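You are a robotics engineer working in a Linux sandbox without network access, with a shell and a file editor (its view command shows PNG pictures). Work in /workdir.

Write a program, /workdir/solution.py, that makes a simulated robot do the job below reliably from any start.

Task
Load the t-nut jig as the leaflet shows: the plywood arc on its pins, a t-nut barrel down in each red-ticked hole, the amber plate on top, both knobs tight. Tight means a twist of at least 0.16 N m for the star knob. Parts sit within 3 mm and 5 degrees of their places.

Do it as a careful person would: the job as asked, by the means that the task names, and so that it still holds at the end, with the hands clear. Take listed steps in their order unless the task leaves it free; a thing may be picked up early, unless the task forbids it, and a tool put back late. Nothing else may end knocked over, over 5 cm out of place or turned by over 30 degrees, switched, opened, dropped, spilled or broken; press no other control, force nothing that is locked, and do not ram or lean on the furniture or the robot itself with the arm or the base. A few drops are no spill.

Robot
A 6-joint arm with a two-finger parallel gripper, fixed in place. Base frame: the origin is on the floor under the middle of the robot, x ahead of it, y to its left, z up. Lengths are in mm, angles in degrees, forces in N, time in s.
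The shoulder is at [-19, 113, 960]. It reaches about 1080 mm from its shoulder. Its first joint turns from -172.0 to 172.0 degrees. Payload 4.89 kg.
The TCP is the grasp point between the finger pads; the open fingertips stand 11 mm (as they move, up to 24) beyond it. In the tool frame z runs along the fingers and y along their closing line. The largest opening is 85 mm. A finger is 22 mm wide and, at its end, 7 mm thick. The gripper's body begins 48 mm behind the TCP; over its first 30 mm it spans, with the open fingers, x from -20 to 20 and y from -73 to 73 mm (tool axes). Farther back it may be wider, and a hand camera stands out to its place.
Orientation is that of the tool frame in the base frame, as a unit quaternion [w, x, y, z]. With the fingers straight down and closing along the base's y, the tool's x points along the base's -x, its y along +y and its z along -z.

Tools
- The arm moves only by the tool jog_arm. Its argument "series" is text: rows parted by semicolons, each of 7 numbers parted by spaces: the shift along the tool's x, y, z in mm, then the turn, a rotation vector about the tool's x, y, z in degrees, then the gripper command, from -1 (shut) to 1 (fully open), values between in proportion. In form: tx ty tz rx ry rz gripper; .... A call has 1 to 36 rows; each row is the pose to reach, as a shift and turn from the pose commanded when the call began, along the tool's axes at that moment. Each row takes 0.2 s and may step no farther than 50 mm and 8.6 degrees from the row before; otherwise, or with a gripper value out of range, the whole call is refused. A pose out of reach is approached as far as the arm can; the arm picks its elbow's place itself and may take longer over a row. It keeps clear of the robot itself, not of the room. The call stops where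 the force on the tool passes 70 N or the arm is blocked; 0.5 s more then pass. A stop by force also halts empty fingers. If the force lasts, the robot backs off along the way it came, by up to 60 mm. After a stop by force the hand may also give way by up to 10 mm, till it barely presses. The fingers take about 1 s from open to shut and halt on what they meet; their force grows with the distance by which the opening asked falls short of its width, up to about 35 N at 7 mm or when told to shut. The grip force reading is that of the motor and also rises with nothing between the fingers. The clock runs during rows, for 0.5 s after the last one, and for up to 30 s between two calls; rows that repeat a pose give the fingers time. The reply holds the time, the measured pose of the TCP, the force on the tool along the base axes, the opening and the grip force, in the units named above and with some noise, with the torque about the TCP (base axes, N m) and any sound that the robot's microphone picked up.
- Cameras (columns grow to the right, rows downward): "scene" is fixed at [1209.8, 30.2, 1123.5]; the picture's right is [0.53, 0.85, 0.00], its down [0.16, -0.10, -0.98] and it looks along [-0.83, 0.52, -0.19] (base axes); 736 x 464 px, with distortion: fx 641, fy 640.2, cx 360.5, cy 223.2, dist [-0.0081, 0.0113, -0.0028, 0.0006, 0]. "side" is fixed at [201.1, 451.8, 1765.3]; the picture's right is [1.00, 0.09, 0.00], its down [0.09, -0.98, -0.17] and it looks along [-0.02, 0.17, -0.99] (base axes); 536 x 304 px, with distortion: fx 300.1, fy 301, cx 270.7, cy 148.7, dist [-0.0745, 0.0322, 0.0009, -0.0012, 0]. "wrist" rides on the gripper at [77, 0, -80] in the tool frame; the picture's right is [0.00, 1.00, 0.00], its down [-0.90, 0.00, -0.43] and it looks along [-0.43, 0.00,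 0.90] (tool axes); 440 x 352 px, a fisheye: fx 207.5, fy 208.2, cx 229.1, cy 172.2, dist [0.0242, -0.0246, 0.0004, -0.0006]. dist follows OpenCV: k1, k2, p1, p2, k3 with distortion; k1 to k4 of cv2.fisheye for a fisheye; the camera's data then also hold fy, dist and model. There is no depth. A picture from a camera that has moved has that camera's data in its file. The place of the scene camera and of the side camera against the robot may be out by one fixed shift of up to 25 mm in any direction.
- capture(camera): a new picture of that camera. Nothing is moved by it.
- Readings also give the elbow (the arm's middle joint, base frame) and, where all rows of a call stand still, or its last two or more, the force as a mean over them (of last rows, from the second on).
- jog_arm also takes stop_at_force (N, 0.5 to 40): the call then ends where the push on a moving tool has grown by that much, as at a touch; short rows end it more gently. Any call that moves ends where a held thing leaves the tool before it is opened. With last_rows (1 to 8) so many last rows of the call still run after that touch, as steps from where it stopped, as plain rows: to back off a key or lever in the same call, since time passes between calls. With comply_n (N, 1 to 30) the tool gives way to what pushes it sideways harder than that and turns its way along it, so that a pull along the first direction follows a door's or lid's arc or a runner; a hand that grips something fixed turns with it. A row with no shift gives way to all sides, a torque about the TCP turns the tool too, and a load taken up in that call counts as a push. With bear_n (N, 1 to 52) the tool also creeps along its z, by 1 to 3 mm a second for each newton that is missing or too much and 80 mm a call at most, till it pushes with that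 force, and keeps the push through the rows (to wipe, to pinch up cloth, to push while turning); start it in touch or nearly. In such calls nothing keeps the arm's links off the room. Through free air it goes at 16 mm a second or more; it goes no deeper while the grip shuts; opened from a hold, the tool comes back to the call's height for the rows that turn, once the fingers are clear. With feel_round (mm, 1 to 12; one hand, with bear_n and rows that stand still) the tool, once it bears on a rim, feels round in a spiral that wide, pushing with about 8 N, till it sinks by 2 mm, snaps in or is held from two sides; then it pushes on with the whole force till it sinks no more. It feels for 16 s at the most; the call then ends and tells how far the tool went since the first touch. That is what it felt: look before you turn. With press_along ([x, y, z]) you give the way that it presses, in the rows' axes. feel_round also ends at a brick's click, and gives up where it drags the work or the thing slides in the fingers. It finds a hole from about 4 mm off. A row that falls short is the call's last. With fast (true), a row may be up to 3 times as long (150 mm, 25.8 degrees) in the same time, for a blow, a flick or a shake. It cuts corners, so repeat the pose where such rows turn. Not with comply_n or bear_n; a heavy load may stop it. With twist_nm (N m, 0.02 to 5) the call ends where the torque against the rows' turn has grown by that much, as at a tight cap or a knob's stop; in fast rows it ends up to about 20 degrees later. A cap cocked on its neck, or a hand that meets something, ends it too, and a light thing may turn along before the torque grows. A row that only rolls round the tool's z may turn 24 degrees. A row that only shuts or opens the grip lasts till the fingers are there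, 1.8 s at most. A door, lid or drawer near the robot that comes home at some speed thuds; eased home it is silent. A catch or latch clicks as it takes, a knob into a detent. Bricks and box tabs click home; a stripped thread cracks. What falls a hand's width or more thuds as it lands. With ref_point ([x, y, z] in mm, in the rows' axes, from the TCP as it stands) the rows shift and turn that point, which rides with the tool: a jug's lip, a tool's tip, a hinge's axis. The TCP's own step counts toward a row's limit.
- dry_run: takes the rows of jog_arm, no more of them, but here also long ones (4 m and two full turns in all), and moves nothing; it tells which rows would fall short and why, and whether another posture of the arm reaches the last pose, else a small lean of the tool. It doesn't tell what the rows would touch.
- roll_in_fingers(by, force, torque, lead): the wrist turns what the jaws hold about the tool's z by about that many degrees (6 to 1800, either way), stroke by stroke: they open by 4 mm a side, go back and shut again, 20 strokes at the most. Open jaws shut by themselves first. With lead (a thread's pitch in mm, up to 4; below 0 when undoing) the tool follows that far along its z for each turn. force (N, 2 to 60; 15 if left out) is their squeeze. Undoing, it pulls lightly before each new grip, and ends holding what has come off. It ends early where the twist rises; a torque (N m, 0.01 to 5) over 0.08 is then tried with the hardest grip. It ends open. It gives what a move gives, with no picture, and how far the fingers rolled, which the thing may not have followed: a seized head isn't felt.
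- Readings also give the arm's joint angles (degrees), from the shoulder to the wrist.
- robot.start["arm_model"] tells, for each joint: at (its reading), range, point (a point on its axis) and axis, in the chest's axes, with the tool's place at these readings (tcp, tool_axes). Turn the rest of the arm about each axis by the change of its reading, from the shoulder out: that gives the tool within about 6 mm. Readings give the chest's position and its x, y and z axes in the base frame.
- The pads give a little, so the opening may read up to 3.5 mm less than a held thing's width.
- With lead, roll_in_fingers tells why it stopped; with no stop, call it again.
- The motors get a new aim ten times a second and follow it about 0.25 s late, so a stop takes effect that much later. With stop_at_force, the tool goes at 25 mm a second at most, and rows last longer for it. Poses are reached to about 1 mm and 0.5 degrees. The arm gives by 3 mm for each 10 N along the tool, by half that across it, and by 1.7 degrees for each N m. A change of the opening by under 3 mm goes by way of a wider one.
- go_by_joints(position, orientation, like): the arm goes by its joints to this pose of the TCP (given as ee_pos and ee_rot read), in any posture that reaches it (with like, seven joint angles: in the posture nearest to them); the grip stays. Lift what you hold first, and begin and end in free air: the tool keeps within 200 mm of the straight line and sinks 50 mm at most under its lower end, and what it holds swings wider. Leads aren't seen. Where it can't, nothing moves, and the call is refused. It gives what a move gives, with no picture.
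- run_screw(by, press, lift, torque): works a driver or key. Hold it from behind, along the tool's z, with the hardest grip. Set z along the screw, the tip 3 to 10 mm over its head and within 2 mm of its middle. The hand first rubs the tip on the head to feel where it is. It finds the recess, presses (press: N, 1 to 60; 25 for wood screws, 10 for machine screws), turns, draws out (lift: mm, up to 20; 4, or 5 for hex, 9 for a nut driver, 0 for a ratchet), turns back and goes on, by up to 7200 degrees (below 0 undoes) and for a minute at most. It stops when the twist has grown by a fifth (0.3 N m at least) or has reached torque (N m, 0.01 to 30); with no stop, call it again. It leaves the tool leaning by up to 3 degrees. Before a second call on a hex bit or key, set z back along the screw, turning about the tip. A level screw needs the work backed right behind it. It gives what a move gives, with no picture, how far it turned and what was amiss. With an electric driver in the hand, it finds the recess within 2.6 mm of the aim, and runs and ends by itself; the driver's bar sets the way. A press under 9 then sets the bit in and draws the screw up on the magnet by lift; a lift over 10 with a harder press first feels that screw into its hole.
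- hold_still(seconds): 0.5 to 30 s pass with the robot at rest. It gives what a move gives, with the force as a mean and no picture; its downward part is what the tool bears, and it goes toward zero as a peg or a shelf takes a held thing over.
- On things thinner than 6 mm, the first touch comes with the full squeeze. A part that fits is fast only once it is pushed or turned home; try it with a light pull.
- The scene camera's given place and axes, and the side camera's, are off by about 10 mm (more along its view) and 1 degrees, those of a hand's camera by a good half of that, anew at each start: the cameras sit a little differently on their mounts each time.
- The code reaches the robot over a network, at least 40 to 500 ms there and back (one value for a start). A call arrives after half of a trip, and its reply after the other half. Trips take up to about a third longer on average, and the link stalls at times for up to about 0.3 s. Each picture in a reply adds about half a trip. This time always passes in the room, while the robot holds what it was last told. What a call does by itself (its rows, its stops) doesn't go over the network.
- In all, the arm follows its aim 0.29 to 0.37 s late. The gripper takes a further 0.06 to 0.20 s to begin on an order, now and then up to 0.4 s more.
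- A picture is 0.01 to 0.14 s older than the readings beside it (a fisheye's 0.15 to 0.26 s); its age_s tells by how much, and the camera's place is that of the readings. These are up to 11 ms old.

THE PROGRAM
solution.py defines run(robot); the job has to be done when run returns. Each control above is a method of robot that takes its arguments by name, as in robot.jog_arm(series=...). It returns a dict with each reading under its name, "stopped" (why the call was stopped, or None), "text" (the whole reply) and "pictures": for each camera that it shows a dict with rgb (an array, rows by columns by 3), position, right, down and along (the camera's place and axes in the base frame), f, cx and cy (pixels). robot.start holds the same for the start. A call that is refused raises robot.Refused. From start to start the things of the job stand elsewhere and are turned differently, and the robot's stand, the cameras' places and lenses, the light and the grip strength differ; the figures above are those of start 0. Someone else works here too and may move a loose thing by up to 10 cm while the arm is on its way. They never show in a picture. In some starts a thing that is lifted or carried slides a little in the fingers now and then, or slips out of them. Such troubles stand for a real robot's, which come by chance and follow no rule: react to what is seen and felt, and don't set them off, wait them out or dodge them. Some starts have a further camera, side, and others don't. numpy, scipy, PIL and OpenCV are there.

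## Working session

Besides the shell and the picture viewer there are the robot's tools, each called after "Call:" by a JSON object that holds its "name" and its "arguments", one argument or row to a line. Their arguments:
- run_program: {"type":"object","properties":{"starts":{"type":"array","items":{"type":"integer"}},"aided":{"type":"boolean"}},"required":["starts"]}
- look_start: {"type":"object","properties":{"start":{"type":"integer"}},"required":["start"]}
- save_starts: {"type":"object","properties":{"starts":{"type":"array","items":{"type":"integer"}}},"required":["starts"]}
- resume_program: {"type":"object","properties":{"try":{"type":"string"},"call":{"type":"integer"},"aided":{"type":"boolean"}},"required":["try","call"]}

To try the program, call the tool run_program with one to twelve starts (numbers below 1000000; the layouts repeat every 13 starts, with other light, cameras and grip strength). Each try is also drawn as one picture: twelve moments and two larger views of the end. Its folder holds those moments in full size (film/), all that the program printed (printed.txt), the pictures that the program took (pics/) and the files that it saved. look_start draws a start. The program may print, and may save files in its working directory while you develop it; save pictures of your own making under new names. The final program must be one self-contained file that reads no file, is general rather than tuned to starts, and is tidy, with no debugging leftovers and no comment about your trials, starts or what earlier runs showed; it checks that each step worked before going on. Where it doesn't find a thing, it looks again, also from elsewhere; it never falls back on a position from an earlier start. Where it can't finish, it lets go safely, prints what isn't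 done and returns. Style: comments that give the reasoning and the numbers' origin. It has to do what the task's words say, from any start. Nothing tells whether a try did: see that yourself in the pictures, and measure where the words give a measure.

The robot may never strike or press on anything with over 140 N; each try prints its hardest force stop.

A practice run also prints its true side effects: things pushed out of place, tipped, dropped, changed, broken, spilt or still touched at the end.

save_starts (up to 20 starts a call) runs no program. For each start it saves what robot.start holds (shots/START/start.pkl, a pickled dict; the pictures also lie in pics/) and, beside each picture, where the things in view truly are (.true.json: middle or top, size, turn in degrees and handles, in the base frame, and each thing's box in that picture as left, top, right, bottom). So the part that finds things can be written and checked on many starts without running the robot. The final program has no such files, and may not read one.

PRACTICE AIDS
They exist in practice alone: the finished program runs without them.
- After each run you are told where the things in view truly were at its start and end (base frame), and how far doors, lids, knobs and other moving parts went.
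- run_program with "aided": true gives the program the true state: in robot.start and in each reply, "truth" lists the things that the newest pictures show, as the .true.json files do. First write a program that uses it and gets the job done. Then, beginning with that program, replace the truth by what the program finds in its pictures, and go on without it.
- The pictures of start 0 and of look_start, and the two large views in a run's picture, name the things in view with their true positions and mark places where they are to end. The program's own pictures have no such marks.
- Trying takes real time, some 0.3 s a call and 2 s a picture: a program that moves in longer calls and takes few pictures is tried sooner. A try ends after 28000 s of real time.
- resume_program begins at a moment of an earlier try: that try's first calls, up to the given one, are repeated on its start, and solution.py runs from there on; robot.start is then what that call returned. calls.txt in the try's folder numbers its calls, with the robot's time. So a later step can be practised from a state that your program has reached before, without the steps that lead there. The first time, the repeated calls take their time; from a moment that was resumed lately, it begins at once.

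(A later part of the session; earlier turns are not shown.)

```bash
cd /workdir; ls; ls parts dev runs; wc -l parts/*; cp -r parts /tmp/parts_v3; cat dev/build.sh; cat parts/00_head.py parts/05_parts.py 2>/dev/null || cat parts/00_head* parts/05_parts*
```

```text
__pycache__
dev
parts
pics
runs
shots
solution.py
start0
v
dev:
base.py
brief.sh
build.sh
c0.pkl
drop.py
f1.py
f2.py
g.py
g1.py
g2.py
g3.py
g4.py
held.py
lay.py
logger.py
mont.py
motion0.py
motion1.py
p1.py
r.py
s1.py
s2.py
s3.py
s4.py
s5.py
show.py
t1.py
t2.py
t3.py
testlib.py
trace.py
vis0.py

parts:
00_head.py
05_parts.py
10_arm.py
20_view.py
30_jig.py
40_fit.py
50_survey.py
55_things.py
60_space.py
70_scout.py
80_hand.py
90_job.py

runs:
002_start1
004_start0
005_start0
006_start0
007_start0
008_start0
009_start0
010_start0
011_start0
011_start1
012_start14
012_start15
012_start16
012_start17
012_start18
012_start19
012_start20
012_start21
012_start22
012_start23
012_start24
012_start25
013_start0
013_start1
013_start2
013_start7
014_start26
014_start27
014_start28
014_start29
014_start30
014_start31
014_start32
014_start33
014_start34
014_start35
014_start36
014_start37
015_start27
015_start28
015_start29
015_start33
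015_start34
015_start35
015_start37
015_start38
016_start14
016_start15
016_start16
016_start17
016_start18
016_start19
016_start20
016_start27
   70 parts/00_head.py
   44 parts/05_parts.py
  147 parts/10_arm.py
  209 parts/20_view.py
  129 parts/30_jig.py
  231 parts/40_fit.py
  139 parts/50_survey.py
  196 parts/55_things.py
  107 parts/60_space.py
  116 parts/70_scout.py
  246 parts/80_hand.py
   83 parts/90_job.py
 1717 total
#!/bin/sh
cd /workdir
if [ "$1" = final ]; then cat parts/*.py > solution.py; else cat parts/*.py dev/trace.py "$@" > solution.py; fi
python3 -m py_compile solution.py && wc -l solution.py
import contextlib
import itertools

import cv2
import numpy as np
from scipy import ndimage
from scipy.optimize import least_squares, minimize
from scipy.spatial.transform import Rotation

UP = np.array([0.0, 0.0, 1.0])


class Trouble(Exception):
    """A step did not go as planned; the caller looks again or gives up."""


def turn(axis, degrees):
    return Rotation.from_euler(axis, degrees, degrees=True).as_matrix()


def rotvec(matrix):
    return Rotation.from_matrix(matrix).as_rotvec(degrees=True)


def from_rotvec(vector):
    return Rotation.from_rotvec(vector, degrees=True).as_matrix()


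def wrap(degrees, period=360.0):
    return (degrees + period / 2) % period - period / 2


def heading(vector):
    return float(np.degrees(np.arctan2(vector[1], vector[0])))


def unit(degrees):
    """The level unit vector with this heading."""
    return np.array([np.cos(np.radians(degrees)), np.sin(np.radians(degrees)), 0.0])


def at_height(point, z):
    return np.array([point[0], point[1], z], float)


def apart(a, b):
    """Level distance between two points."""
    return float(np.hypot(a[0] - b[0], a[1] - b[1]))


def hand_pose(yaw, lean=0.0):
    """Fingers down with the camera on the side that yaw points to; a positive lean lifts the camera."""
    x = unit(yaw)
    return np.column_stack([x, np.cross(-UP, x), -UP]) @ turn('y', lean)


def finger_reach(opening):
    """How far the fingertips stand beyond the TCP: the fingers swing on 57.5 mm links (11 mm open, 24 mm shut)."""
    return np.sqrt(57.5 ** 2 - (opening / 2 - 5.7) ** 2) - 33.3


def hand_boxes(opening):
    """The gripper as boxes in the tool frame (x, y and z ranges), sized on its outline in the hand camera's picture."""
    tip, half = finger_reach(opening), opening / 2
    finger = [((-11, 11), (half, half + 7.5), (tip - 38, tip)),             # pad
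              ((-11, 11), (half, half + 16), (tip - 45, tip - 17)),         # its back
              ((-14, 14), (half - 1, half + 32), (tip - 60, tip - 42)),     # links
              ((-20, 20), (half - 1, max(half + 32, 64)), (-100, tip - 58))]
    mirrored = [(x, (-y[1], -y[0]), z) for x, y, z in finger]
    return finger + mirrored + [((-32, 32), (-42, 42), (-130, -62))]


# ------------------------------------------------------------------------------------------------ the kit
# Sizes in mm, triangulated from hand-camera pictures of the parts. The jig's frame has its origin on the bench under
# the middle of the base, x along the base and y toward the studs' side.

BENCH_GUESS = 740.0                     # only aims the first look; the height is then measured
HIGH = BENCH_GUESS + 340                # the leaflets, 265 tall, are the tallest things on the bench
CAMERA = np.array([77.0, 0.0, -80.0])   # the hand camera in the tool frame, as far as aiming it needs
HAND_REAR = [((60, 96), (-20, 20), (-112, -64)),       # the camera,
             ((30, 80), (-14, 14), (-135, -95)),       # its stalk,
             ((-57, 57), (-50, 50), (-150, -76)),      # the gripper's housing
             ((-47, 47), (-47, 47), (-290, -130))]     # and the wrist, as boxes in the tool frame
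WRIST_BEHIND = 242.0                    # from the TCP to where the last two joints' axes cross
LEANS = (-40.0, 66.0)                   # beyond these, the camera or the wrist would meet the bench
HOVER = 30.0                            # this far above a grasp, the fingertips clear any loose part
BASE_SIZE, BASE_TOP = (276.0, 116.0), 18.0
SCREW_RADIUS = 4.75
SCREWS = np.array([[x, y, BASE_TOP] for x in (-128.0, 128.0) for y in (-48.0, 48.0)])
PINS = np.array([[x, -16.85, BASE_TOP + 12.5] for x in (-76.95, 76.95)])        # their domed tops
STUDS = np.array([[x, 12.0, BASE_TOP + 42.0] for x in (-116.0, 116.0)])         # their tops

# The arc's frame lies in its underside, where the jig's origin falls once it sits on its pins.
ARC_THICK, ARC_CENTRE = 15.0, np.array([0.0, -119.1, 0.0])
ARC_RADII, ARC_HALF_ANGLE, HOLE_RADIUS = (108.0, 166.5), 45.0, 4.4
HOLE_ANGLES = np.repeat([-22.5, 0.0, 22.5], 4)
HOLE_RADII = np.tile(119.1 + 12.67 * np.arange(4), 3)
NUT_HOLES = np.array([ARC_CENTRE + r * unit(90 - a) + ARC_THICK * UP for a, r in zip(HOLE_ANGLES, HOLE_RADII)])
ARC_HOLES = np.vstack([NUT_HOLES, [at_height(pin, ARC_THICK) for pin in PINS]])

PLATE_SIZE, PLATE_THICK = (266.0, 58.0), 10.0
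BOARD_SIZE, BOARD_TOP = (96.0, 136.0), 18.0
KNOB_RADIUS, KNOB_HEIGHT, HUB_RADIUS = 17.5, 26.0, 8.0     # the head is the upper half
THREAD = 7.0                            # how far a knob runs down its stud

# A nut's frame lies in the end of its barrel, with z toward the flange.
NUT_HEIGHT, FLANGE_RADIUS, FLANGE_THICK, BARREL_RADIUS, BORE_RADIUS = 15.3, 11.0, 1.5, 4.0, 3.3

# How far a fit may move a part, in mm and degrees along its own axes.
FREE = (20, 20, 20, 20, 20, 20)         # one that may be anywhere
FLAT = (20, 20, 0.2, 0.1, 0.1, 20)      # one that lies flat
LYING = (3, 3, 0.2, 0.1, 0.1, 3)        # one that was measured before
HELD = (3, 3, 2, 3, 6, 20)              # one in the fingers
SEATED = (4, 4, 3, 1, 3, 20)            # one on the jig
```

```bash
cd /workdir; cat parts/10_arm.py parts/20_view.py parts/30_jig.py
```

```text
# ------------------------------------------------------------------------------------------------ the arm

class Arm:
    """Moves the tool to poses in the base frame.

    Rows count from the commanded pose, and the tool scatters round that by about 0.5 mm. So the commanded pose is
    kept here, rather than taken from each reading, which would add the scatter up."""

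    def __init__(self, robot):
        self.robot = robot
        start = robot.start
        self.model = {key: np.array(value, float) for key, value in start['arm_model'].items()}
        self.chest, self.chest_axes = np.array(start['chest position']), np.array(start['chest axes']).T
        self.read(start)
        self.aim, self.aim_axes = self.tcp, self.axes
        self.opening = min(self.width, 85.0)

    @property
    def tool(self):
        return Pose(self.tcp, self.axes)

    def read(self, reply):
        w, x, y, z = reply['ee_rot']
        self.tcp, self.axes = np.array(reply['ee_pos'], float), Rotation.from_quat([x, y, z, w]).as_matrix()
        self.joints = np.array(reply['joint angles'], float)
        self.width = reply['gripper_width']
        self.force = np.array(reply.get('mean force', reply['contact_force']), float)
        self.reply = reply
        return reply

    def chain(self, joints):
        """TCP, tool axes, and each joint's point and axis at these joint angles."""
        model, axes, shift = self.model, self.chest_axes, self.chest
        points, directions = [], []
        for point, axis, change in zip(model['point'], model['axis'], joints - model['at']):
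            points.append(axes @ point + shift)
            directions.append(axes @ axis)
            step = cv2.Rodrigues(axis * np.radians(change))[0]
            axes, shift = axes @ step, shift + axes @ (point - step @ point)
        return axes @ model['tcp'] + shift, axes @ model['tool_axes'].T, np.array(points), np.array(directions)

    def solve(self, tcp, axes, joints):
        """Joint angles for a pose, in the posture of the given ones; None when out of reach."""
        joints = joints.copy()
        for _ in range(25):
            now, now_axes, points, directions = self.chain(joints)
            # An error of 1 rad weighs like 300 mm.
            error = np.r_[tcp - now, 300 * cv2.Rodrigues(axes @ now_axes.T)[0].ravel()]
            if np.linalg.norm(error) < 1.0:
                return joints
            jacobian = np.hstack([np.cross(directions, now - points), 300 * directions]).T
            step = np.degrees(jacobian.T @ np.linalg.solve(jacobian @ jacobian.T + 25 * np.eye(6), error))
            joints += step * min(1.0, 20 / np.abs(step).max())
        return None

    def allowed(self, joints, spare=4.0):
        low, high = self.model['range'].T
        return joints is not None and bool(np.all(((joints > low + spare) & (joints < high - spare)) | (low == high)))

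    def posture(self, tool, bend=12.0):
        """Joint angles for a tool pose, or None. An elbow bent by less than `bend` degrees is too near the reach's end."""
        seed = self.joints.copy()
        seed[0] += wrap(heading(tool.origin) - heading(self.tcp))
        seed[3] = max(seed[3], 40.0)
        joints = self.solve(tool.origin, tool.axes, seed)
        if joints is None or joints[3] < bend:
            return None
        joints[6] = wrap(joints[6])
        return joints if self.allowed(joints, 5.0) else None

    def path(self, tcp, axes, step=45.0, since=None):
        """Poses on the straight way to a pose, and the joint angles at its end; None if the joints allow no way.

        The tool's lean and its roll change evenly. The roll goes the long way round if the wrist's stop bars the short."""
        start, start_axes, joints = since or (self.aim, self.aim_axes, self.joints)
        leans, yaws = [], []
        for frame in (start_axes, axes):
            pivot = np.cross(-UP, frame[:, 2])
            lean = pivot / max(np.linalg.norm(pivot), 1e-9) * np.degrees(np.arccos(np.clip(-frame[2, 2], -1, 1)))
            leans.append(lean)
            yaws.append(heading(from_rotvec(-lean) @ frame[:, 0]))
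        short = wrap(yaws[1] - yaws[0])
        for roll in (short, short - np.copysign(360, short)):
            angle = np.hypot(roll, np.linalg.norm(leans[1] - leans[0]))
            count = int(max(1, np.ceil(np.linalg.norm(tcp - start) / step), np.ceil(angle / 7.5)))
            poses = [(start + k * (tcp - start),
                      from_rotvec(leans[0] + k * (leans[1] - leans[0])) @ hand_pose(yaws[0] + k * roll))
                     for k in np.arange(1, count + 1) / count]
            angles = joints
            for pose in poses[:-1][2::3] + poses[-1:]:
                angles = self.solve(*pose, angles)
                if not self.allowed(angles):
                    break
            else:
                return poses, angles
        return None

    def jog(self, poses, **options):
        grip = np.clip(self.opening / 42.5 - 1, -1, 1)
        rows = [np.r_[self.aim_axes.T @ (tcp - self.aim), rotvec(self.aim_axes.T @ axes), grip] for tcp, axes in poses]
        series = '; '.join(' '.join('%.3f' % value for value in row) for row in rows)
        return self.read(self.robot.jog_arm(series=series, **options))

    def move(self, tcp, axes=None, step=45.0, opening=None, **options):
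        """Goes straight to a pose, `step` mm a row. Returns True if a touch that was asked for ended the move."""
        way = self.path(np.array(tcp, float), self.aim_axes if axes is None else axes, step)
        if way is None:
            raise Trouble('a pose is out of reach')
        if opening is not None:
            self.opening = opening
        poses = way[0]
        # 22 rows turn by 165 degrees at most, so that a call's rotation vectors never wrap.
        batch = 22 if np.linalg.norm(rotvec(self.aim_axes.T @ poses[0][1])) > 4.5 else 36
        for first in range(0, len(poses), batch):
            rows = poses[first:first + batch]
            stopped = self.jog(rows, **options)['stopped']
            self.aim, self.aim_axes = rows[-1]
            if not stopped and self.astray():
                self.rest()     # the arm may only be late
            failed = stopped or self.astray()
            if failed or 'comply_n' in options:
                self.aim, self.aim_axes = self.tcp, self.axes
            if stopped and 'as was asked' in stopped:
                return True
            if failed:
                raise Trouble(stopped.split(': ', 1)[-1].split(';')[0] if stopped else 'the arm fell short of its aim')
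        return False

    def astray(self):
        return np.linalg.norm(self.tcp - self.aim) > 8 or np.linalg.norm(rotvec(self.axes.T @ self.aim_axes)) > 3

    def ease(self, tcp, step=2.0, comply_n=20, **options):
        """A short, exact shift. A yielding call counts from where the tool is and follows its rows to about 0.2 mm,
        as long as it has no turn to make."""
        self.aim, self.aim_axes = self.tcp, self.axes
        return self.move(tcp, self.axes, step, comply_n=comply_n, **options)

    def grip(self, opening):
        """Sets the opening (0: shut, with full force) and returns the width that the fingers came to."""
        self.opening = opening
        self.jog([(self.aim, self.aim_axes)] * 2)
        return self.width

    def rest(self, seconds=0.5):
        return self.read(self.robot.hold_still(seconds=seconds))


# ------------------------------------------------------------------------------------------------ pictures

class Pose:
    """A frame: its origin and axes in the robot's base frame."""

    def __init__(self, origin, axes=None):
        self.origin = np.array(origin, float)
        self.axes = np.eye(3) if axes is None else axes

    @property
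    def yaw(self):
        return heading(self.axes[:, 0])

    def __call__(self, points):
        return np.asarray(points, float) @ self.axes.T + self.origin

    def local(self, points):
        return (np.asarray(points, float) - self.origin) @ self.axes

    def times(self, other):
        return Pose(self(other.origin), self.axes @ other.axes)

    def inverse(self):
        return Pose(-self.origin @ self.axes, self.axes.T)

    def nudged(self, change):
        """Shifted by change[:3] (mm) and turned by change[3:] (degrees), along its own axes."""
        return Pose(self(change[:3]), self.axes @ from_rotvec(change[3:]))


def level(origin, yaw):
    return Pose(origin, turn('z', yaw))


class View:
    """A picture with its camera. Colours are read as logarithms, so that light and colour cast only add to them."""

    def __init__(self, picture, mount=np.zeros(6)):
        u, _, vt = np.linalg.svd(np.column_stack([picture['right'], picture['down'], picture['along']]))
        self.given = Pose(picture['position'], u @ vt)
        self.camera = self.given.nudged(mount)
        self.focal = np.array([picture['f'], picture.get('fy', picture['f'])])
        self.centre = np.array([picture['cx'], picture['cy']])
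        self.dist = np.r_[picture.get('dist', []), np.zeros(5)]
        self.fisheye = picture.get('model') == 'fisheye'
        self.rgb = np.asarray(picture['rgb'])[..., :3].astype(np.float32)
        rows, columns = np.indices(self.rgb.shape[:2])
        self.usable = np.ones(self.rgb.shape[:2], np.float32)
        self.crests = None
        if self.fisheye:    # its image circle ends about 1.08 focal lengths from the middle
            self.usable[np.hypot(columns - self.centre[0], rows - self.centre[1]) > 1.03 * self.focal[0]] = 0

    def project(self, points):
        q, k = self.camera.local(points), self.dist
        if self.fisheye:
            r = np.hypot(q[..., 0], q[..., 1]) + 1e-9
            angle = np.minimum(np.arctan2(r, q[..., 2]), 1.5)
            a = angle ** 2
            bent = angle * (1 + a * (k[0] + a * (k[1] + a * (k[2] + a * k[3]))))
            return q[..., :2] * (bent / r)[..., None] * self.focal + self.centre
        depth = np.maximum(q[..., 2], 1.0)
        x, y = np.clip(q[..., 0] / depth, -1.5, 1.5), np.clip(q[..., 1] / depth, -1.5, 1.5)
        a = x * x + y * y
        gain = 1 + a * (k[0] + a * (k[1] + a * k[4]))
        return np.stack([x * gain + 2 * k[2] * x * y + k[3] * (a + 2 * x * x),
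                         y * gain + 2 * k[3] * x * y + k[2] * (a + 2 * y * y)], -1) * self.focal + self.centre

    def sample(self, points):
        """The colours at which these points appear, and whether they are in sight."""
        pixels = self.project(points)
        return np.log(pick(self.rgb, pixels) + 8), pick(self.usable, pixels) > 0.99

    def edges(self, pixels):
        """The sharp edges at these pixels: (cos, sin) of twice the direction across them, about 1 long on a clear edge.

        Edges are thinned to their crests, so that a faint one counts nearly like a strong one, and a soft shadow not."""
        if self.crests is None:
            fine = np.log(np.maximum(cv2.resize(self.rgb, None, fx=2, fy=2, interpolation=cv2.INTER_CUBIC), 0) + 8)
            dy, dx = np.gradient(cv2.GaussianBlur(fine, None, 1.3), 0.5, axis=(0, 1))
            cos, sin = (dx * dx - dy * dy).mean(axis=2), 2 * (dx * dy).mean(axis=2)
            steep, angle = np.hypot(cos, sin) ** 0.5, np.arctan2(sin, cos)
            here = np.moveaxis(np.indices(steep.shape, np.float32)[::-1], 0, -1)
            across = np.stack([np.cos(angle / 2), np.sin(angle / 2)], -1)
            beside = {k: pick(steep, here + k * across) for k in (-4, -1, 1, 4)}
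            rise = np.maximum(steep - (beside[-4] + beside[4]) / 2 - 0.005, 0)          # grain makes up to 0.005 a pixel
            crest = (steep >= beside[-1]) & (steep > beside[1]) & (cv2.resize(self.usable, None, fx=2, fy=2) > 0.99)
            weight = crest * rise / (rise + 0.012)
            field = np.stack([weight * np.cos(angle), weight * np.sin(angle)], -1)
            self.crests = cv2.GaussianBlur(field, None, 1.8) * 4.5      # the blur lowers a line to 1 / 4.5
        return pick(self.crests, 2 * pixels + 0.5)

    def hide(self, points, margin=1):
        """Marks the outline of a convex body as out of sight. The fisheye bends its edges, hence their middles."""
        points = np.vstack([points, [(a + b) / 2 for a, b in itertools.combinations(points, 2)]])
        outline = cv2.convexHull(np.round(self.project(points)).astype(np.int32))
        cv2.fillPoly(self.usable, [outline], 0)
        cv2.polylines(self.usable, [outline], True, 0, 2 * margin + 1)


def pick(image, pixels):
    """The image's values at an array of pixel places, zero outside it."""
    flat = pixels.reshape(-1, 2).astype(np.float32)
    padded = np.vstack([flat, np.zeros((512 - len(flat) % 512, 2), np.float32)]).reshape(-1, 512, 2)
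    values = cv2.remap(image, padded, None, cv2.INTER_LINEAR)
    return values.reshape((-1,) + image.shape[2:])[:len(flat)].reshape(pixels.shape[:-1] + image.shape[2:])


def warmth(colour):
    return colour[..., 0] - colour[..., 2]


def redness(colour):
    return colour[..., 0] - colour[..., 1]


def greenness(colour):
    return colour[..., 1] - (colour[..., 0] + colour[..., 2]) / 2


def ramp(value, low, high):
    return np.clip((value - low) / (high - low), 0, 1)


class Grid:
    """A raster in the x-y plane of a frame; rows run along y."""

    def __init__(self, frame, xs, ys, cell):
        self.frame, self.cell, self.low = frame, cell, np.array([xs[0], ys[0]], float)
        self.x, self.y = np.meshgrid(np.arange(xs[0], xs[1] + cell / 2, cell), np.arange(ys[0], ys[1] + cell / 2, cell))

    def points(self, z=0.0):
        return self.frame(np.stack([self.x, self.y, np.full(self.x.shape, z)], -1))

    def place(self, row, column, z=0.0):
        return self.frame([*(self.low + self.cell * np.array([column, row])), z])

    def cells(self, points):
        """Column and row of these points."""
        return (self.frame.local(points)[..., :2] - self.low) / self.cell

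    def mask(self, outline, grow=0.0):
        mask = np.zeros(self.x.shape, np.uint8)
        corners = [np.round(self.cells(outline) * 16).astype(np.int32)]
        cv2.fillPoly(mask, corners, 1, shift=4)
        if grow > 0:
            cv2.polylines(mask, corners, True, 1, int(round(2 * grow / self.cell)), shift=4)
        return mask > 0

    def match(self, image, outline, period, rim=10.0, step=4.0):
        """Where a shape stands out most from the rim round it: the contrast and the shape's pose."""
        reach = self.cell * np.ceil((np.linalg.norm(outline[:, :2], axis=1).max() + rim) / self.cell)
        stencil = Grid(Pose([0, 0, 0]), (-reach, reach), (-reach, reach), self.cell)
        best = (-np.inf, None)
        for yaw in np.arange(0, period, step):
            turned = level([0, 0, 0], yaw)(outline)
            inside = stencil.mask(turned)
            around = stencil.mask(turned, rim) & ~inside
            kernel = (inside / inside.sum() - around / around.sum()).astype(np.float32)
            contrast = cv2.filter2D(image.astype(np.float32), -1, kernel, borderType=cv2.BORDER_REPLICATE)
            row, column = np.unravel_index(contrast.argmax(), contrast.shape)
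            if contrast[row, column] > best[0]:
                best = (float(contrast[row, column]), level(self.place(row, column), self.frame.yaw + yaw))
        return best


def rectangle(size):
    return np.array([[-1, -1, 0], [1, -1, 0], [1, 1, 0], [-1, 1, 0]]) * np.r_[size, 0] / 2


def circle(radius, count=24, z=0.0):
    return np.array([radius * unit(angle) + z * UP for angle in np.arange(count) * 360 / count])


def arc_outline(count=25):
    angles = np.linspace(-ARC_HALF_ANGLE, ARC_HALF_ANGLE, count)
    return np.array([ARC_CENTRE + r * unit(90 - side * a) for r, side in zip(ARC_RADII, (1, -1)) for a in angles])


def corners(box):
    return np.array(list(itertools.product(*box)), float)


def spot(view, pose, radius, measure, reach):
    """The middle of a round spot that lies in a frame's x-y plane near its origin, and how far it stands out.

    The spot is where `measure` is high. Its own shading must not pull the middle aside, so the measure is cut off
    at about half of the spot's contrast before the centroid is taken. Returns (None, 0) when out of sight."""
    span = reach + radius + 4
    grid = Grid(pose, (-span, span), (-span, span), 0.4)
    colour, seen = view.sample(grid.points())
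    value = measure(colour)
    offsets = np.arange(-int((radius + 3.6) / grid.cell), int((radius + 3.6) / grid.cell) + 1) * grid.cell
    r = np.hypot(*np.meshgrid(offsets, offsets))
    disc, ring = r < radius - 0.5, (r > radius + 1.2) & (r < radius + 3.6)
    contrast = cv2.filter2D(value, -1, (disc / disc.sum() - ring / ring.sum()).astype(np.float32))
    whole = cv2.filter2D((~seen).astype(np.float32), -1, (r < radius + 2.5).astype(np.float32)) < 0.5
    contrast[~whole | (np.hypot(grid.x, grid.y) > reach)] = 0
    best = np.unravel_index(contrast.argmax(), contrast.shape)
    if contrast[best] <= 0:
        return None, 0.0
    x, y = grid.x[best], grid.y[best]
    for _ in range(3):
        r = np.hypot(grid.x - x, grid.y - y)
        ground = np.median(value[seen & (r > radius + 1.2) & (r < radius + 3.6)])
        weight = ramp(value - ground, 0.2 * contrast[best], 0.6 * contrast[best]) * ramp(radius + 2.2 - r, 0, 1) + 1e-9
        x, y = (weight * grid.x).sum() / weight.sum(), (weight * grid.y).sum() / weight.sum()
    return pose([x, y, 0]), float(contrast[best])


# ------------------------------------------------------------------------------------------------ finding the jig

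def spot_base(view, around, reach, cell):
    """The best match for the jig's base in a picture: the largest step in redness on the bench is its red-brown top."""
    grid = Grid(Pose(at_height(around, BENCH_GUESS + BASE_TOP)), (-reach, reach), (-reach, reach), cell)
    colour, seen = view.sample(grid.points())
    if not seen.any():
        return 0.0, None
    red = redness(colour) - np.median(redness(colour)[seen])
    return grid.match(np.clip(red * seen, -0.3, 0.6), rectangle(BASE_SIZE), 180, rim=20, step=cell)


def find_screws(view, jig, reach):
    """The base's grey screw heads in a picture, as (place on the jig, pixel) pairs."""
    found = []
    for screw in SCREWS:
        middle, contrast = spot(view, Pose(jig(screw), jig.axes), SCREW_RADIUS, lambda colour: -redness(colour), reach)
        if contrast > 0.12:
            found.append((screw, view.project(middle)))
    return found


def fit_mount(views, sightings, jig, mount):
    """The camera's true seat on the hand and the jig's pose that explain all sightings, and their errors in pixels."""
    def errors(values):
        pose = level(values[:3], values[3])
        rows = []
        for view, found in zip(views, sightings):
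            view.camera = view.given.nudged(values[4:])
            rows += [view.project(pose(screw)) - pixel for screw, pixel in found]
        return np.array(rows)

    def misfit(values):
        # A sighting is good to 0.2 px. The mount is known to 8 mm and 0.7 degrees, the bench's height to about 15 mm.
        prior = np.r_[values[4:7] / 8, values[7:] / 0.7, (values[2] - BENCH_GUESS) / 15]
        return np.r_[errors(values).ravel() / 0.2, prior]

    values = least_squares(misfit, np.r_[jig.origin, jig.yaw, mount], loss='soft_l1', f_scale=1.5).x
    return level(values[:3], values[3]), values[4:], np.linalg.norm(errors(values), axis=1)


def face_studs(views, jig):
    """The base's outline and screws are the same after a half turn; the steel of its pins and studs tells which way."""
    steel = np.vstack([PINS - 4 * UP, STUDS - 10 * UP, STUDS - 25 * UP])
    poses = [jig, level(jig.origin, jig.yaw + 180)]
    reds = []
    for pose in poses:
        samples = [view.sample(pose(steel)) for view in views]
        reds.append(np.mean(np.concatenate([redness(colour)[seen] for colour, seen in samples])))
    return poses[int(np.argmin(reds))]


class Eye:
    """The hand camera."""

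    def __init__(self, arm):
        self.arm, self.mount, self.calibrated = arm, np.zeros(6), False

    def look(self):
        self.arm.rest()         # a picture is up to 0.26 s older than its readings
        view = View(self.arm.robot.capture(camera='wrist')['pictures']['wrist'], self.mount)
        view.tool = Pose(self.arm.tcp, self.arm.axes)
        for box in hand_boxes(min(self.arm.width, 85.0)):
            view.hide(view.tool(corners(box)), 2 if self.calibrated else 14)
        return view

    def look_from(self, place, axes):
        """A picture with the camera at this place, or as much nearer to the robot as the arm's reach asks."""
        inward = -unit(heading(place))
        for retreat in range(0, 300, 20):
            tcp = place - axes @ CAMERA + retreat * inward
            if self.arm.path(tcp, axes) is not None:
                break
        self.arm.move(tcp, axes)
        return self.look()

    def find_jig(self):
        """The jig's pose. The start's pictures say where to look first; after that the hand sweeps round the robot."""
        arm, pictures = self.arm, self.arm.robot.start['pictures']
        guesses = (spot_base(View(pictures[name]), arm.chest, 1100, 6)[1] for name in ('side', 'scene') if name in pictures)
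        ahead = heading(arm.tcp)
        sweep = (800 * unit(ahead + swing) for swing in (0, 35, -35, 70, -70, 105, -105, 140, -140))
        for place in itertools.chain((guess.origin for guess in guesses if guess is not None), sweep):
            try:
                self.swing_to(heading(place))
                contrast, pose = spot_base(self.look(), 750 * unit(heading(place)), 450, 5)
                if contrast > 0.2:
                    return self.calibrate(level(pose.origin - BASE_TOP * UP, pose.yaw))
            except Trouble as trouble:
                print('The jig is not there:', trouble)
        raise Trouble('the jig was not found')

    def swing_to(self, bearing):
        """Takes the hand round the robot, high over everything on the bench, to look outward at this bearing."""
        arm = self.arm
        arm.move(at_height(arm.aim, HIGH), opening=85.0)
        now = heading(arm.aim)
        for between in np.linspace(now, bearing, int(abs(bearing - now) / 30) + 2)[1:]:
            arm.move(at_height(640 * unit(between), HIGH), hand_pose(between + 180))

    def calibrate(self, jig):
        """Measures the jig's pose and the camera's seat from the base's four screws.

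        Opposite yaws show the seat's sideways error, leans its error in height, and different heights its tilt."""
        if jig.axes[:, 1] @ jig.origin < 0:
            jig = level(jig.origin, jig.yaw + 180)
        stands = [((0, -130, 380), -90, 0), ((0, -60, 290), -90, 0), ((0, -40, 230), -90, 25), ((0, -170, 200), -90, -25),
                  ((-70, -20, 200), 180, 0), ((90, -20, 200), 180, 20), ((70, -20, 200), 0, 0), ((-90, -20, 200), 0, 20)]
        views, sightings, mount = [], [], np.zeros(6)
        for place, yaw, lean in stands:
            views.append(self.look_from(jig(place), hand_pose(jig.yaw + yaw, lean)))
            views[-1].camera = views[-1].given.nudged(mount)
            if len(views) == 1:
                # Only the real base, at the bench's height, keeps its place and size when seen from elsewhere.
                contrast, pose = spot_base(views[0], jig.origin, 220, 2.5)
                if contrast < 0.2 or apart(pose.origin, jig.origin) > 50:
                    raise Trouble('what looked like the base does not keep its place')
                jig = level(at_height(pose.origin, jig.origin[2]), jig.yaw + wrap(pose.yaw - jig.yaw, 180))
            sightings.append(find_screws(views[-1], jig, 9 if len(views) < 3 else 15))
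            if sum(map(len, sightings)) < 2 * len(views):
                raise Trouble('the base shows no screws')
            jig, mount, errors = fit_mount(views, sightings, jig, mount)
        jig, mount, errors = fit_mount(views, [find_screws(view, jig, 2) for view in views], jig, mount)
        if len(errors) < 14 or np.median(errors) > 0.6:
            raise Trouble('the screws do not fit the base')
        self.mount, self.calibrated = mount, True
        return face_studs(views, jig)
```

```bash
cd /workdir; cat parts/40_fit.py parts/50_survey.py
```

```text
# ------------------------------------------------------------------------------------------------ measuring a part
# A sighting says: the part's point p lies level with the seen place q along the direction m. An edge gives one
# sighting, a hole two. The part's pose is then the one that fits all sightings from all pictures.

def directions(vectors):
    return vectors / np.linalg.norm(vectors, axis=-1, keepdims=True)


def adjust(pose, expected, slack, sightings):
    """The pose that fits the sightings, and their errors in mm. `slack` is how far (mm and degrees, along the part's
    own axes) it may be from the expected pose."""
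    points, places, normals, is_edge = (np.concatenate(column) for column in zip(*sightings))

    def errors(values):
        # Blur moves every edge the same little way inward or outward; the last value takes that up.
        return ((expected.nudged(values[:6])(points) - places) * normals).sum(axis=1) + values[6] * is_edge

    def misfit(values):
        scaled = errors(values) / 0.3
        return np.r_[np.sign(scaled) * np.sqrt(np.log1p(scaled ** 2)), values / np.r_[slack, 0.3]]

    change = expected.inverse().times(pose)
    values = least_squares(misfit, np.r_[change.origin, rotvec(change.axes), 0.0]).x
    return expected.nudged(values[:6]), errors(values)


def sight_edges(view, pose, points, normals, step_of, reach):
    """Sightings of the strongest edge within reach of each of these points; `step_of` rates a change of colour."""
    places, outward = pose(points), normals @ pose.axes.T
    offsets = np.arange(-reach - 1.2, reach + 1.3, 0.2)
    colour, seen = view.sample(places[:, None] + offsets[:, None] * outward[:, None])
    slope = ndimage.gaussian_filter1d(colour, 3.0, axis=1, order=1) / 0.2
    best = step_of(slope)[:, 6:-6].argmax(axis=1) + 6
    found = places + offsets[best, None] * outward
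    across = directions(np.cross(np.cross(pose.axes[:, 2], outward), found - view.camera.origin))
    across *= np.sign((across * outward).sum(axis=1))[:, None]
    # Grain alone makes slopes of up to 0.015 a mm. A best place at the end of the search is no edge either.
    good = (step_of(slope)[np.arange(len(best)), best] > 0.025) & (best > 6) & (best < len(offsets) - 7)
    visible = seen.all(axis=1)
    good &= visible
    return (points[good], found[good], across[good], np.ones(good.sum())), int(visible.sum())


def silhouette(view, pose, outline, normals, low, high):
    """The outline of a prism as a camera sees it: the farther edge of sides that face it, else the nearer."""
    camera = pose.local(view.camera.origin)
    facing = ((camera - outline) * normals).sum(axis=1) > 0
    return outline + np.where(facing == (camera[2] > low), low, high)[:, None] * UP, normals


def trace(views, pose, contour, step_of, slack, reaches):
    """Fits a part's contour to the edges in the pictures. Returns its pose and the share of the contour that fits."""
    expected, share = pose, 0.0
    for reach in reaches:
        results = [sight_edges(view, pose, *contour(view, pose), step_of, reach) for view in views]
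        visible = sum(count for _, count in results)
        if sum(len(sightings[0]) for sightings, _ in results) < 10:
            return pose, 0.0
        pose, errors = adjust(pose, expected, slack, [sightings for sightings, _ in results])
        share = (np.abs(errors) < 0.6).sum() / visible
    return pose, share


def arc_contour(view, pose):
    points = arc_outline(40)
    ends = [np.linspace(points[k - 1], points[k], 12)[1:-1] for k in (0, 40)]
    points = np.vstack([ends[0], points[:40], ends[1], points[40:]])
    return points + ARC_THICK * UP, directions(np.cross(UP, np.roll(points, -1, axis=0) - np.roll(points, 1, axis=0))) * -1


def fit_arc(views, pose, slack, reaches):
    """The arc's pose from its holes, and the share of the holes in sight that fit it.

    From farther off than half their spacing, holes get mixed up; there the light top's outline leads the way.
    The holes are sought in the red channel, where the ticks beside them hardly show."""
    expected, share = pose, 0.0
    if reaches[0] > 6:
        pose = trace(views, pose, arc_contour, lambda slope: -slope.mean(axis=-1), slack, reaches)[0]
    for reach in (4.0, 2.0):
        sightings, visible = [], 0
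        for view, hole in itertools.product(views, ARC_HOLES):
            middle, contrast = spot(view, Pose(pose(hole), pose.axes), HOLE_RADIUS, lambda colour: -colour[..., 0], reach)
            visible += middle is not None
            if contrast > 0.2:
                ray = directions(middle - view.camera.origin)
                across = directions(np.cross(ray, pose.axes[:, 0]))
                sightings.append((np.array([hole] * 2), np.array([middle] * 2), np.array([across, np.cross(ray, across)]), np.zeros(2)))
        if len(sightings) < 6:
            return pose, 0.0
        pose, errors = adjust(pose, expected, slack, sightings)
        share = (np.hypot(errors[::2], errors[1::2]) < 0.7).sum() / visible
    return pose, share


def ticked_holes(views, arc):
    """The holes with a red line on either side. The lines run along the arc, out to 18 mm from the hole."""
    ticked = []
    for hole, angle in zip(NUT_HOLES, HOLE_ANGLES):
        line = hole + np.outer([-15, -12, -9, 9, 12, 15], unit(-angle))
        steps = []
        for view in views:
            (on, seen), (outer, _), (inner, _) = (view.sample(arc(line + side * unit(90 - angle))) for side in (0, 4.5, -4.5))
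            steps += list((redness(on) - np.minimum(redness(outer), redness(inner)))[seen])
        if steps and np.median(steps) > 0.15:
            ticked.append(hole)
    return ticked


def plate_contour(view, pose):
    (length, width), points, normals = PLATE_SIZE, [], []
    for side in (-1, 1):
        points += [(x, side * width / 2, 0) for x in np.linspace(-length / 2 + 5, length / 2 - 5, 33)]
        points += [(side * length / 2, y, 0) for y in np.linspace(-width / 2 + 4, width / 2 - 4, 14)]
        normals += [(0, side, 0)] * 33 + [(side, 0, 0)] * 14
    return silhouette(view, pose, np.array(points, float), np.array(normals, float), 0.0, PLATE_THICK - 1.0)


def fit_plate(views, pose, slack, reaches):
    """Whatever lies under the amber plate looks warmer through it."""
    return trace(views, pose, plate_contour, lambda slope: -warmth(slope), slack, reaches)


def knob_contour(view, pose):
    angles = np.radians(np.arange(0, 360, 7.5))
    radial = np.stack([np.cos(angles), np.sin(angles), 0 * angles], 1)
    radii, lobes = 15.6 + 1.6 * np.cos(6 * angles), 6 * 1.6 * np.sin(6 * angles)
    normals = directions(radial * radii[:, None] + np.cross(UP, radial) * lobes[:, None])
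    return silhouette(view, pose, radial * radii[:, None], normals, KNOB_HEIGHT - 12.5, KNOB_HEIGHT - 1.5)


def fit_knob(views, pose, slack, reaches):
    """The black head has a sheen, but is poorer in blue than the bench, and poorer in red than the jig. Which of the
    two lies behind it, and its lobes' turn, are found by trial."""
    fits = [trace(views, pose.nudged([0, 0, 0, 0, 0, yaw]), knob_contour, lambda slope: slope[..., channel], slack, reaches)
            for channel in (0, 2) for yaw in (0, 20, 40)]
    return max(fits, key=lambda fit: fit[1])


def any_step(slope):
    return np.linalg.norm(slope, axis=-1) / np.sqrt(3)


def flange_contour(view, pose):
    radial = circle(1.0, 36)
    rim, normals = silhouette(view, pose, FLANGE_RADIUS * radial, radial, NUT_HEIGHT - FLANGE_THICK, NUT_HEIGHT)
    return np.vstack([rim, circle(BORE_RADIUS, 18, NUT_HEIGHT)]), np.vstack([normals, -circle(1.0, 18)])


def fit_flange(views, pose, slack, reaches):
    """A nut that shows its flange's face. Steel mirrors the room, so its edges may step either way."""
    return trace(views, pose, flange_contour, any_step, slack, reaches)


def stem_edges(camera, radius, length, head_radius):
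    """What a camera at this place (in the part's frame) sees of a stem: points 2 mm apart, and their tangents."""
    ring = circle(1.0, int(3 * radius))
    end = ring[ring @ camera > 0] if camera[2] > length else ring
    side = directions(np.cross(UP, camera))
    flanks = [k * radius * side + z * UP for k in (-1, 1) for z in np.arange(1.0, length - 3, 2.0)]
    points, tangents = np.vstack([flanks, radius * end]), np.vstack([np.tile(UP, (len(flanks), 1)), np.cross(UP, end)])
    crossing = points + (length - points[:, 2:]) / (camera[2] - points[:, 2:]) * (camera - points)
    visible = (camera[2] < length) | (np.hypot(crossing[:, 0], crossing[:, 1]) > head_radius)
    return points[visible], tangents[visible]


def on_edges(view, pose, shifts, points, tangents):
    """For each shift of a part, the length in mm of these 2 mm pieces of its contour that lies on edges in a picture."""
    lengths = 2.0 * np.linalg.norm(np.cross(tangents, directions(pose.local(view.camera.origin))), axis=1)
    dx, dy = directions(view.project(pose(points + 0.1 * tangents)) - view.project(pose(points))).T
    edges = view.edges(view.project(pose(points) + shifts[:, None]))
    return (edges[..., 0] * (dy * dy - dx * dx) - edges[..., 1] * 2 * dx * dy) @ lengths


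def nut_scores(views, pose, shifts):
    """For each shift of a nut at this pose, how many mm of its contour a picture shows on average."""
    ring, bore, total = circle(1.0, 34), circle(1.0, 12), 0.0
    for view in views:
        camera = pose.local(view.camera.origin)
        rim = on_edges(view, pose, shifts, FLANGE_RADIUS * ring + (NUT_HEIGHT - FLANGE_THICK / 2) * UP, np.cross(UP, ring))
        # Seen from its side, both halves of the flange's rim fall on one line, which must not count twice.
        total += rim * (0.5 + 0.5 * ramp(abs(directions(camera - NUT_HEIGHT * UP)[2]), 0.05, 0.3))
        total += on_edges(view, pose, shifts, *stem_edges(camera, BARREL_RADIUS, NUT_HEIGHT, FLANGE_RADIUS))
        if camera[2] > NUT_HEIGHT:
            total += on_edges(view, pose, shifts, BORE_RADIUS * bore + NUT_HEIGHT * UP, np.cross(UP, bore))
    return total / len(views)


def knob_scores(views, pose, shifts):
    """The same for a knob, with its lobes turned as fits best."""
    heads, hub = np.zeros((6, len(shifts))), 0.0
    for view in views:
        hub += on_edges(view, pose, shifts, *stem_edges(pose.local(view.camera.origin), HUB_RADIUS, KNOB_HEIGHT / 2, 16.0))
        for k in range(6):
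            turned = pose.nudged([0, 0, 0, 0, 0, 10 * k])
            points, normals = knob_contour(view, turned)
            heads[k] += on_edges(view, turned, shifts, points, np.cross(UP, normals))
    return (heads.max(axis=0) + hub) / len(views)


def resting(shape, place, tilt, bearing):
    """A round part with its middle over `place` and its lowest point level with it, its stem tilted to this bearing."""
    axes = turn('z', bearing) @ turn('y', -tilt)
    return Pose(place - at_height(axes[:, 2] * shape[:, 2].max() / 2, (shape @ axes[2]).min()), axes)


def fit_resting(views, shape, tilts, scores, place, uneven):
    """The pose of a round part within 10 mm of a place, and its score.

    On level ground it rests at one of its tilts. On uneven ground, it may lie higher, in a hole, or lean on something."""
    offsets, lifts = (np.arange(-9, 9.1, 1.5), np.arange(-7.5, 10.1, 2.5)) if uneven else (np.arange(-10, 10.1, 1.25), [0.0])
    shifts = np.array([(x, y, z) for x in offsets for y in offsets for z in lifts if np.hypot(x, y) <= 10])
    trials = []
    for tilt in tilts:
        for bearing in range(0, 360, 15) if tilt % 180 else [0]:
            found = scores(views, resting(shape, place, tilt, bearing), shifts)
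            x, y, z = shifts[found.argmax()]
            trials.append((found.max(), np.array([x, y, bearing / 8, z, tilt / 8])))    # 8 degrees weigh like a mm
    fits = []
    for _, start in sorted(trials, key=lambda trial: -trial[0])[:5]:
        def pose_of(free):
            x, y, bearing, z, tilt = np.r_[free, start[len(free):]]
            return resting(shape, place + [x, y, z], 8 * tilt, 8 * bearing)

        count = 5 if uneven else 3
        simplex = start[:count] + 0.7 * np.vstack([np.zeros(count), np.eye(count)])
        best = minimize(lambda free: -scores(views, pose_of(free), np.zeros((1, 3)))[0], start[:count], method='Nelder-Mead',
                        options={'initial_simplex': simplex, 'xatol': 0.05, 'fatol': 0.05, 'maxfev': 200})
        fits.append((pose_of(best.x), -best.fun))
    return max(fits, key=lambda fit: fit[1])


# ------------------------------------------------------------------------------------------------ surveying the bench

def disc(radius):
    """A round stencil; the radius is in cells."""
    size = 2 * int(round(radius)) + 1
    return cv2.getStructuringElement(cv2.MORPH_ELLIPSE, (size, size))


def grown(mask, radius):
    return cv2.dilate(mask.astype(np.uint8), disc(radius)) > 0


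def opened(mask, radius):
    return cv2.morphologyEx(mask.astype(np.uint8), cv2.MORPH_OPEN, disc(radius)) > 0


class Survey:
    """The bench as seen from above, blended from several pictures, and the places where parts seem to lie.

    Colours count from the blue bench's own. In warmth, steel, the knobs and the leaflets lie about 0.25 above it,
    and wood and amber 0.45 or more."""

    def __init__(self, views, jig):
        self.views, self.jig = views, jig
        self.grid = grid = Grid(jig, (-420, 600), (-330, 300), 1.5)
        mosaic = self.blend(10.0)
        self.seen = mosaic.any(axis=-1)
        middle = (np.abs(grid.x) < 330) & (grid.y > -250) & (grid.y < 100) & self.seen
        self.bench_warmth = np.percentile(warmth(mosaic)[middle], 35)
        plain = greenness(mosaic) < np.median(greenness(mosaic)[middle]) + 0.1
        self.bare = opened(self.seen & plain & (self.warm(mosaic) < 0.15), 3)
        self.bench_colour = np.median(mosaic[middle & self.bare], axis=0)
        wide = opened(self.bare, 10)
        self.on_bench = (grid.x > grid.x[wide].min() - 10) & (grid.y > grid.y[wide].min() - 10)   # with its wooden edge

    def warm(self, colour):
        return warmth(colour) - self.bench_warmth

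    def blend(self, z, measure=None):
        """The pictures' colours at this height, or what `measure` makes of each; near, steep pictures count most."""
        points, total, weights = self.grid.points(z), 0.0, 1e-12
        for view in self.views:
            colour, seen = view.sample(points)
            ray = view.camera.origin - points
            weight = (seen * (300 * ray[..., 2] / (ray ** 2).sum(axis=-1)) ** 4).astype(np.float32)[..., None]
            total += weight * (colour if measure is None else measure(view, points, colour, seen)[..., None])
            weights += weight
        return total / weights

    def shape(self, measure, heights, outline, period, taken=()):
        """The best match for a slab at any of these heights, outside the outlines that are taken: its pose on the bench."""
        allowed = self.on_bench.copy()
        for other in taken:
            allowed &= ~self.grid.mask(other, 3)
        coarse = Grid(self.jig, self.grid.x[0, [0, -1]], self.grid.y[[0, -1], 0], 2 * self.grid.cell)
        middle = (outline.min(axis=0) + outline.max(axis=0)) / 2
        images = (cv2.GaussianBlur((measure(self.blend(z)) * allowed).astype(np.float32), None, 1.0) for z in heights)
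        matches = (coarse.match(image[::2, ::2], outline - middle, period, rim=8, step=3) for image in images)
        pose = max(matches, key=lambda match: match[0])[1]
        return Pose(pose(-middle), pose.axes)

    def arc(self, heights):
        """The arc is the one part that is both warm and much lighter than the bench."""
        def measure(colour):
            return ramp(self.warm(colour), 0.2, 0.4) * ramp((colour - self.bench_colour).mean(axis=-1), 0.05, 0.25)

        return self.shape(measure, heights, arc_outline(), 360)

    def plate(self, heights, woods, taken):
        """The plate is warm on the bench. Over the base or the arc, whose outlines are given, it is the yellower."""
        over_wood = np.any([self.grid.mask(outline, 3) for outline in woods], axis=0)

        def measure(colour):
            yellowness = (colour - self.bench_colour) @ [0, 1, -1]
            return np.where(over_wood, ramp(yellowness, 0.38, 0.48), ramp(self.warm(colour), 0.12, 0.35))

        return self.shape(measure, heights, rectangle(PLATE_SIZE), 180, taken)

    def board(self, taken):
        """The wooden board beside the jig."""
        return self.shape(lambda colour: ramp(self.warm(colour), 0.12, 0.35), [10], rectangle(BOARD_SIZE), 180, taken)

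    def ground(self, tops):
        """The height of what a small part would lie on, cell by cell; `tops` are the outlines of the slabs' tops."""
        return np.max([self.grid.mask(top) * (top[:, 2].mean() - self.jig.origin[2]) for top in tops], axis=0)

    def peaks(self, image, least, spacing):
        image, found = image.copy(), []
        while image.max() > least and len(found) < 12:
            row, column = np.unravel_index(image.argmax(), image.shape)
            found.append((self.grid.place(row, column), float(image[row, column])))
            image[np.hypot(self.grid.x - self.grid.x[row, column], self.grid.y - self.grid.y[row, column]) < spacing] = 0
        return found

    def density(self, image, radius):
        stencil = disc(radius / self.grid.cell).astype(np.float32)
        return cv2.filter2D(image.astype(np.float32), -1, stencil / stencil.sum())

    def knobs(self, allowed, ground):
        """Dark discs, warmer than a shadow on the bench but less warm than wood."""
        colour = self.blend(ground + KNOB_HEIGHT - 6)
        warm = self.warm(colour)
        dark = ramp(self.bench_colour[2] - colour[..., 2], 0.3, 0.55) * ramp(warm, 0.06, 0.14) * ramp(warm, 0.6, 0.45)
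        return self.peaks(self.density(dark * allowed, 13), 0.55, 30)

    def nuts(self, allowed, ground):
        """On the bench, spots full of fine edges: a tipped nut mirrors the bench and shows by little else. A nut
        gives 0.23 or more, a slab's rim about 0.2. On a slab, spots that are far less warm than the rest of it."""
        cell, radius = self.grid.cell, FLANGE_RADIUS + 1.5

        def edginess(view, points, colour, seen):
            usable = allowed & (ground == 0) & seen & ~grown(self.warm(colour) > 0.42, 3 / cell)
            edges = np.linalg.norm(view.edges(view.project(points)), axis=-1) * usable
            return self.density(edges, radius) / np.sqrt(np.maximum(self.density(usable, radius), 0.5))

        on_bench = self.peaks(cv2.GaussianBlur(self.blend(10.0, edginess), None, 2.0), 0.12, 21)
        warm, cool = self.warm(self.blend(ground + 10)), np.zeros(ground.shape)
        for height in np.unique(ground[ground > 0]):
            slab = (ground == height) & ~grown(ground == 0, 4 / cell) & allowed
            if slab.any():
                cool[slab] = ramp(warm[slab] / np.median(warm[slab]), 0.8, 0.5)
        clear = sum(score > 0.22 for _, score in on_bench)
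        return on_bench[:clear] + self.peaks(self.density(cool, radius), 0.15, 21)[:3] + on_bench[clear:]

    def other_heights(self, taken):
        """How high the things that are no part of the job may stand, cell by cell.

        A leaflet leans back by 30 degrees, so it rises by 1.8 mm for each mm behind its foot. The same slope, from a
        20 mm edge on all sides, covers a board with what stands on it."""
        grid, cell = self.grid, self.grid.cell
        strange = ~self.bare & self.on_bench & self.seen
        for outline in taken:
            strange &= ~grid.mask(outline, 10)
        other = grown(opened(strange, 23 / cell), 9 / cell) & strange       # what is wider than a knob, corners and all
        heights = other * (20 + 1.8 * cell * ndimage.distance_transform_edt(other))
        behind = np.maximum.accumulate(opened(other & (grid.y > 90), 15 / cell), axis=0)
        return np.minimum(np.maximum(heights, behind * (10 + 1.8 * cell * np.cumsum(behind, axis=0))), HIGH - BENCH_GUESS - 70)
```

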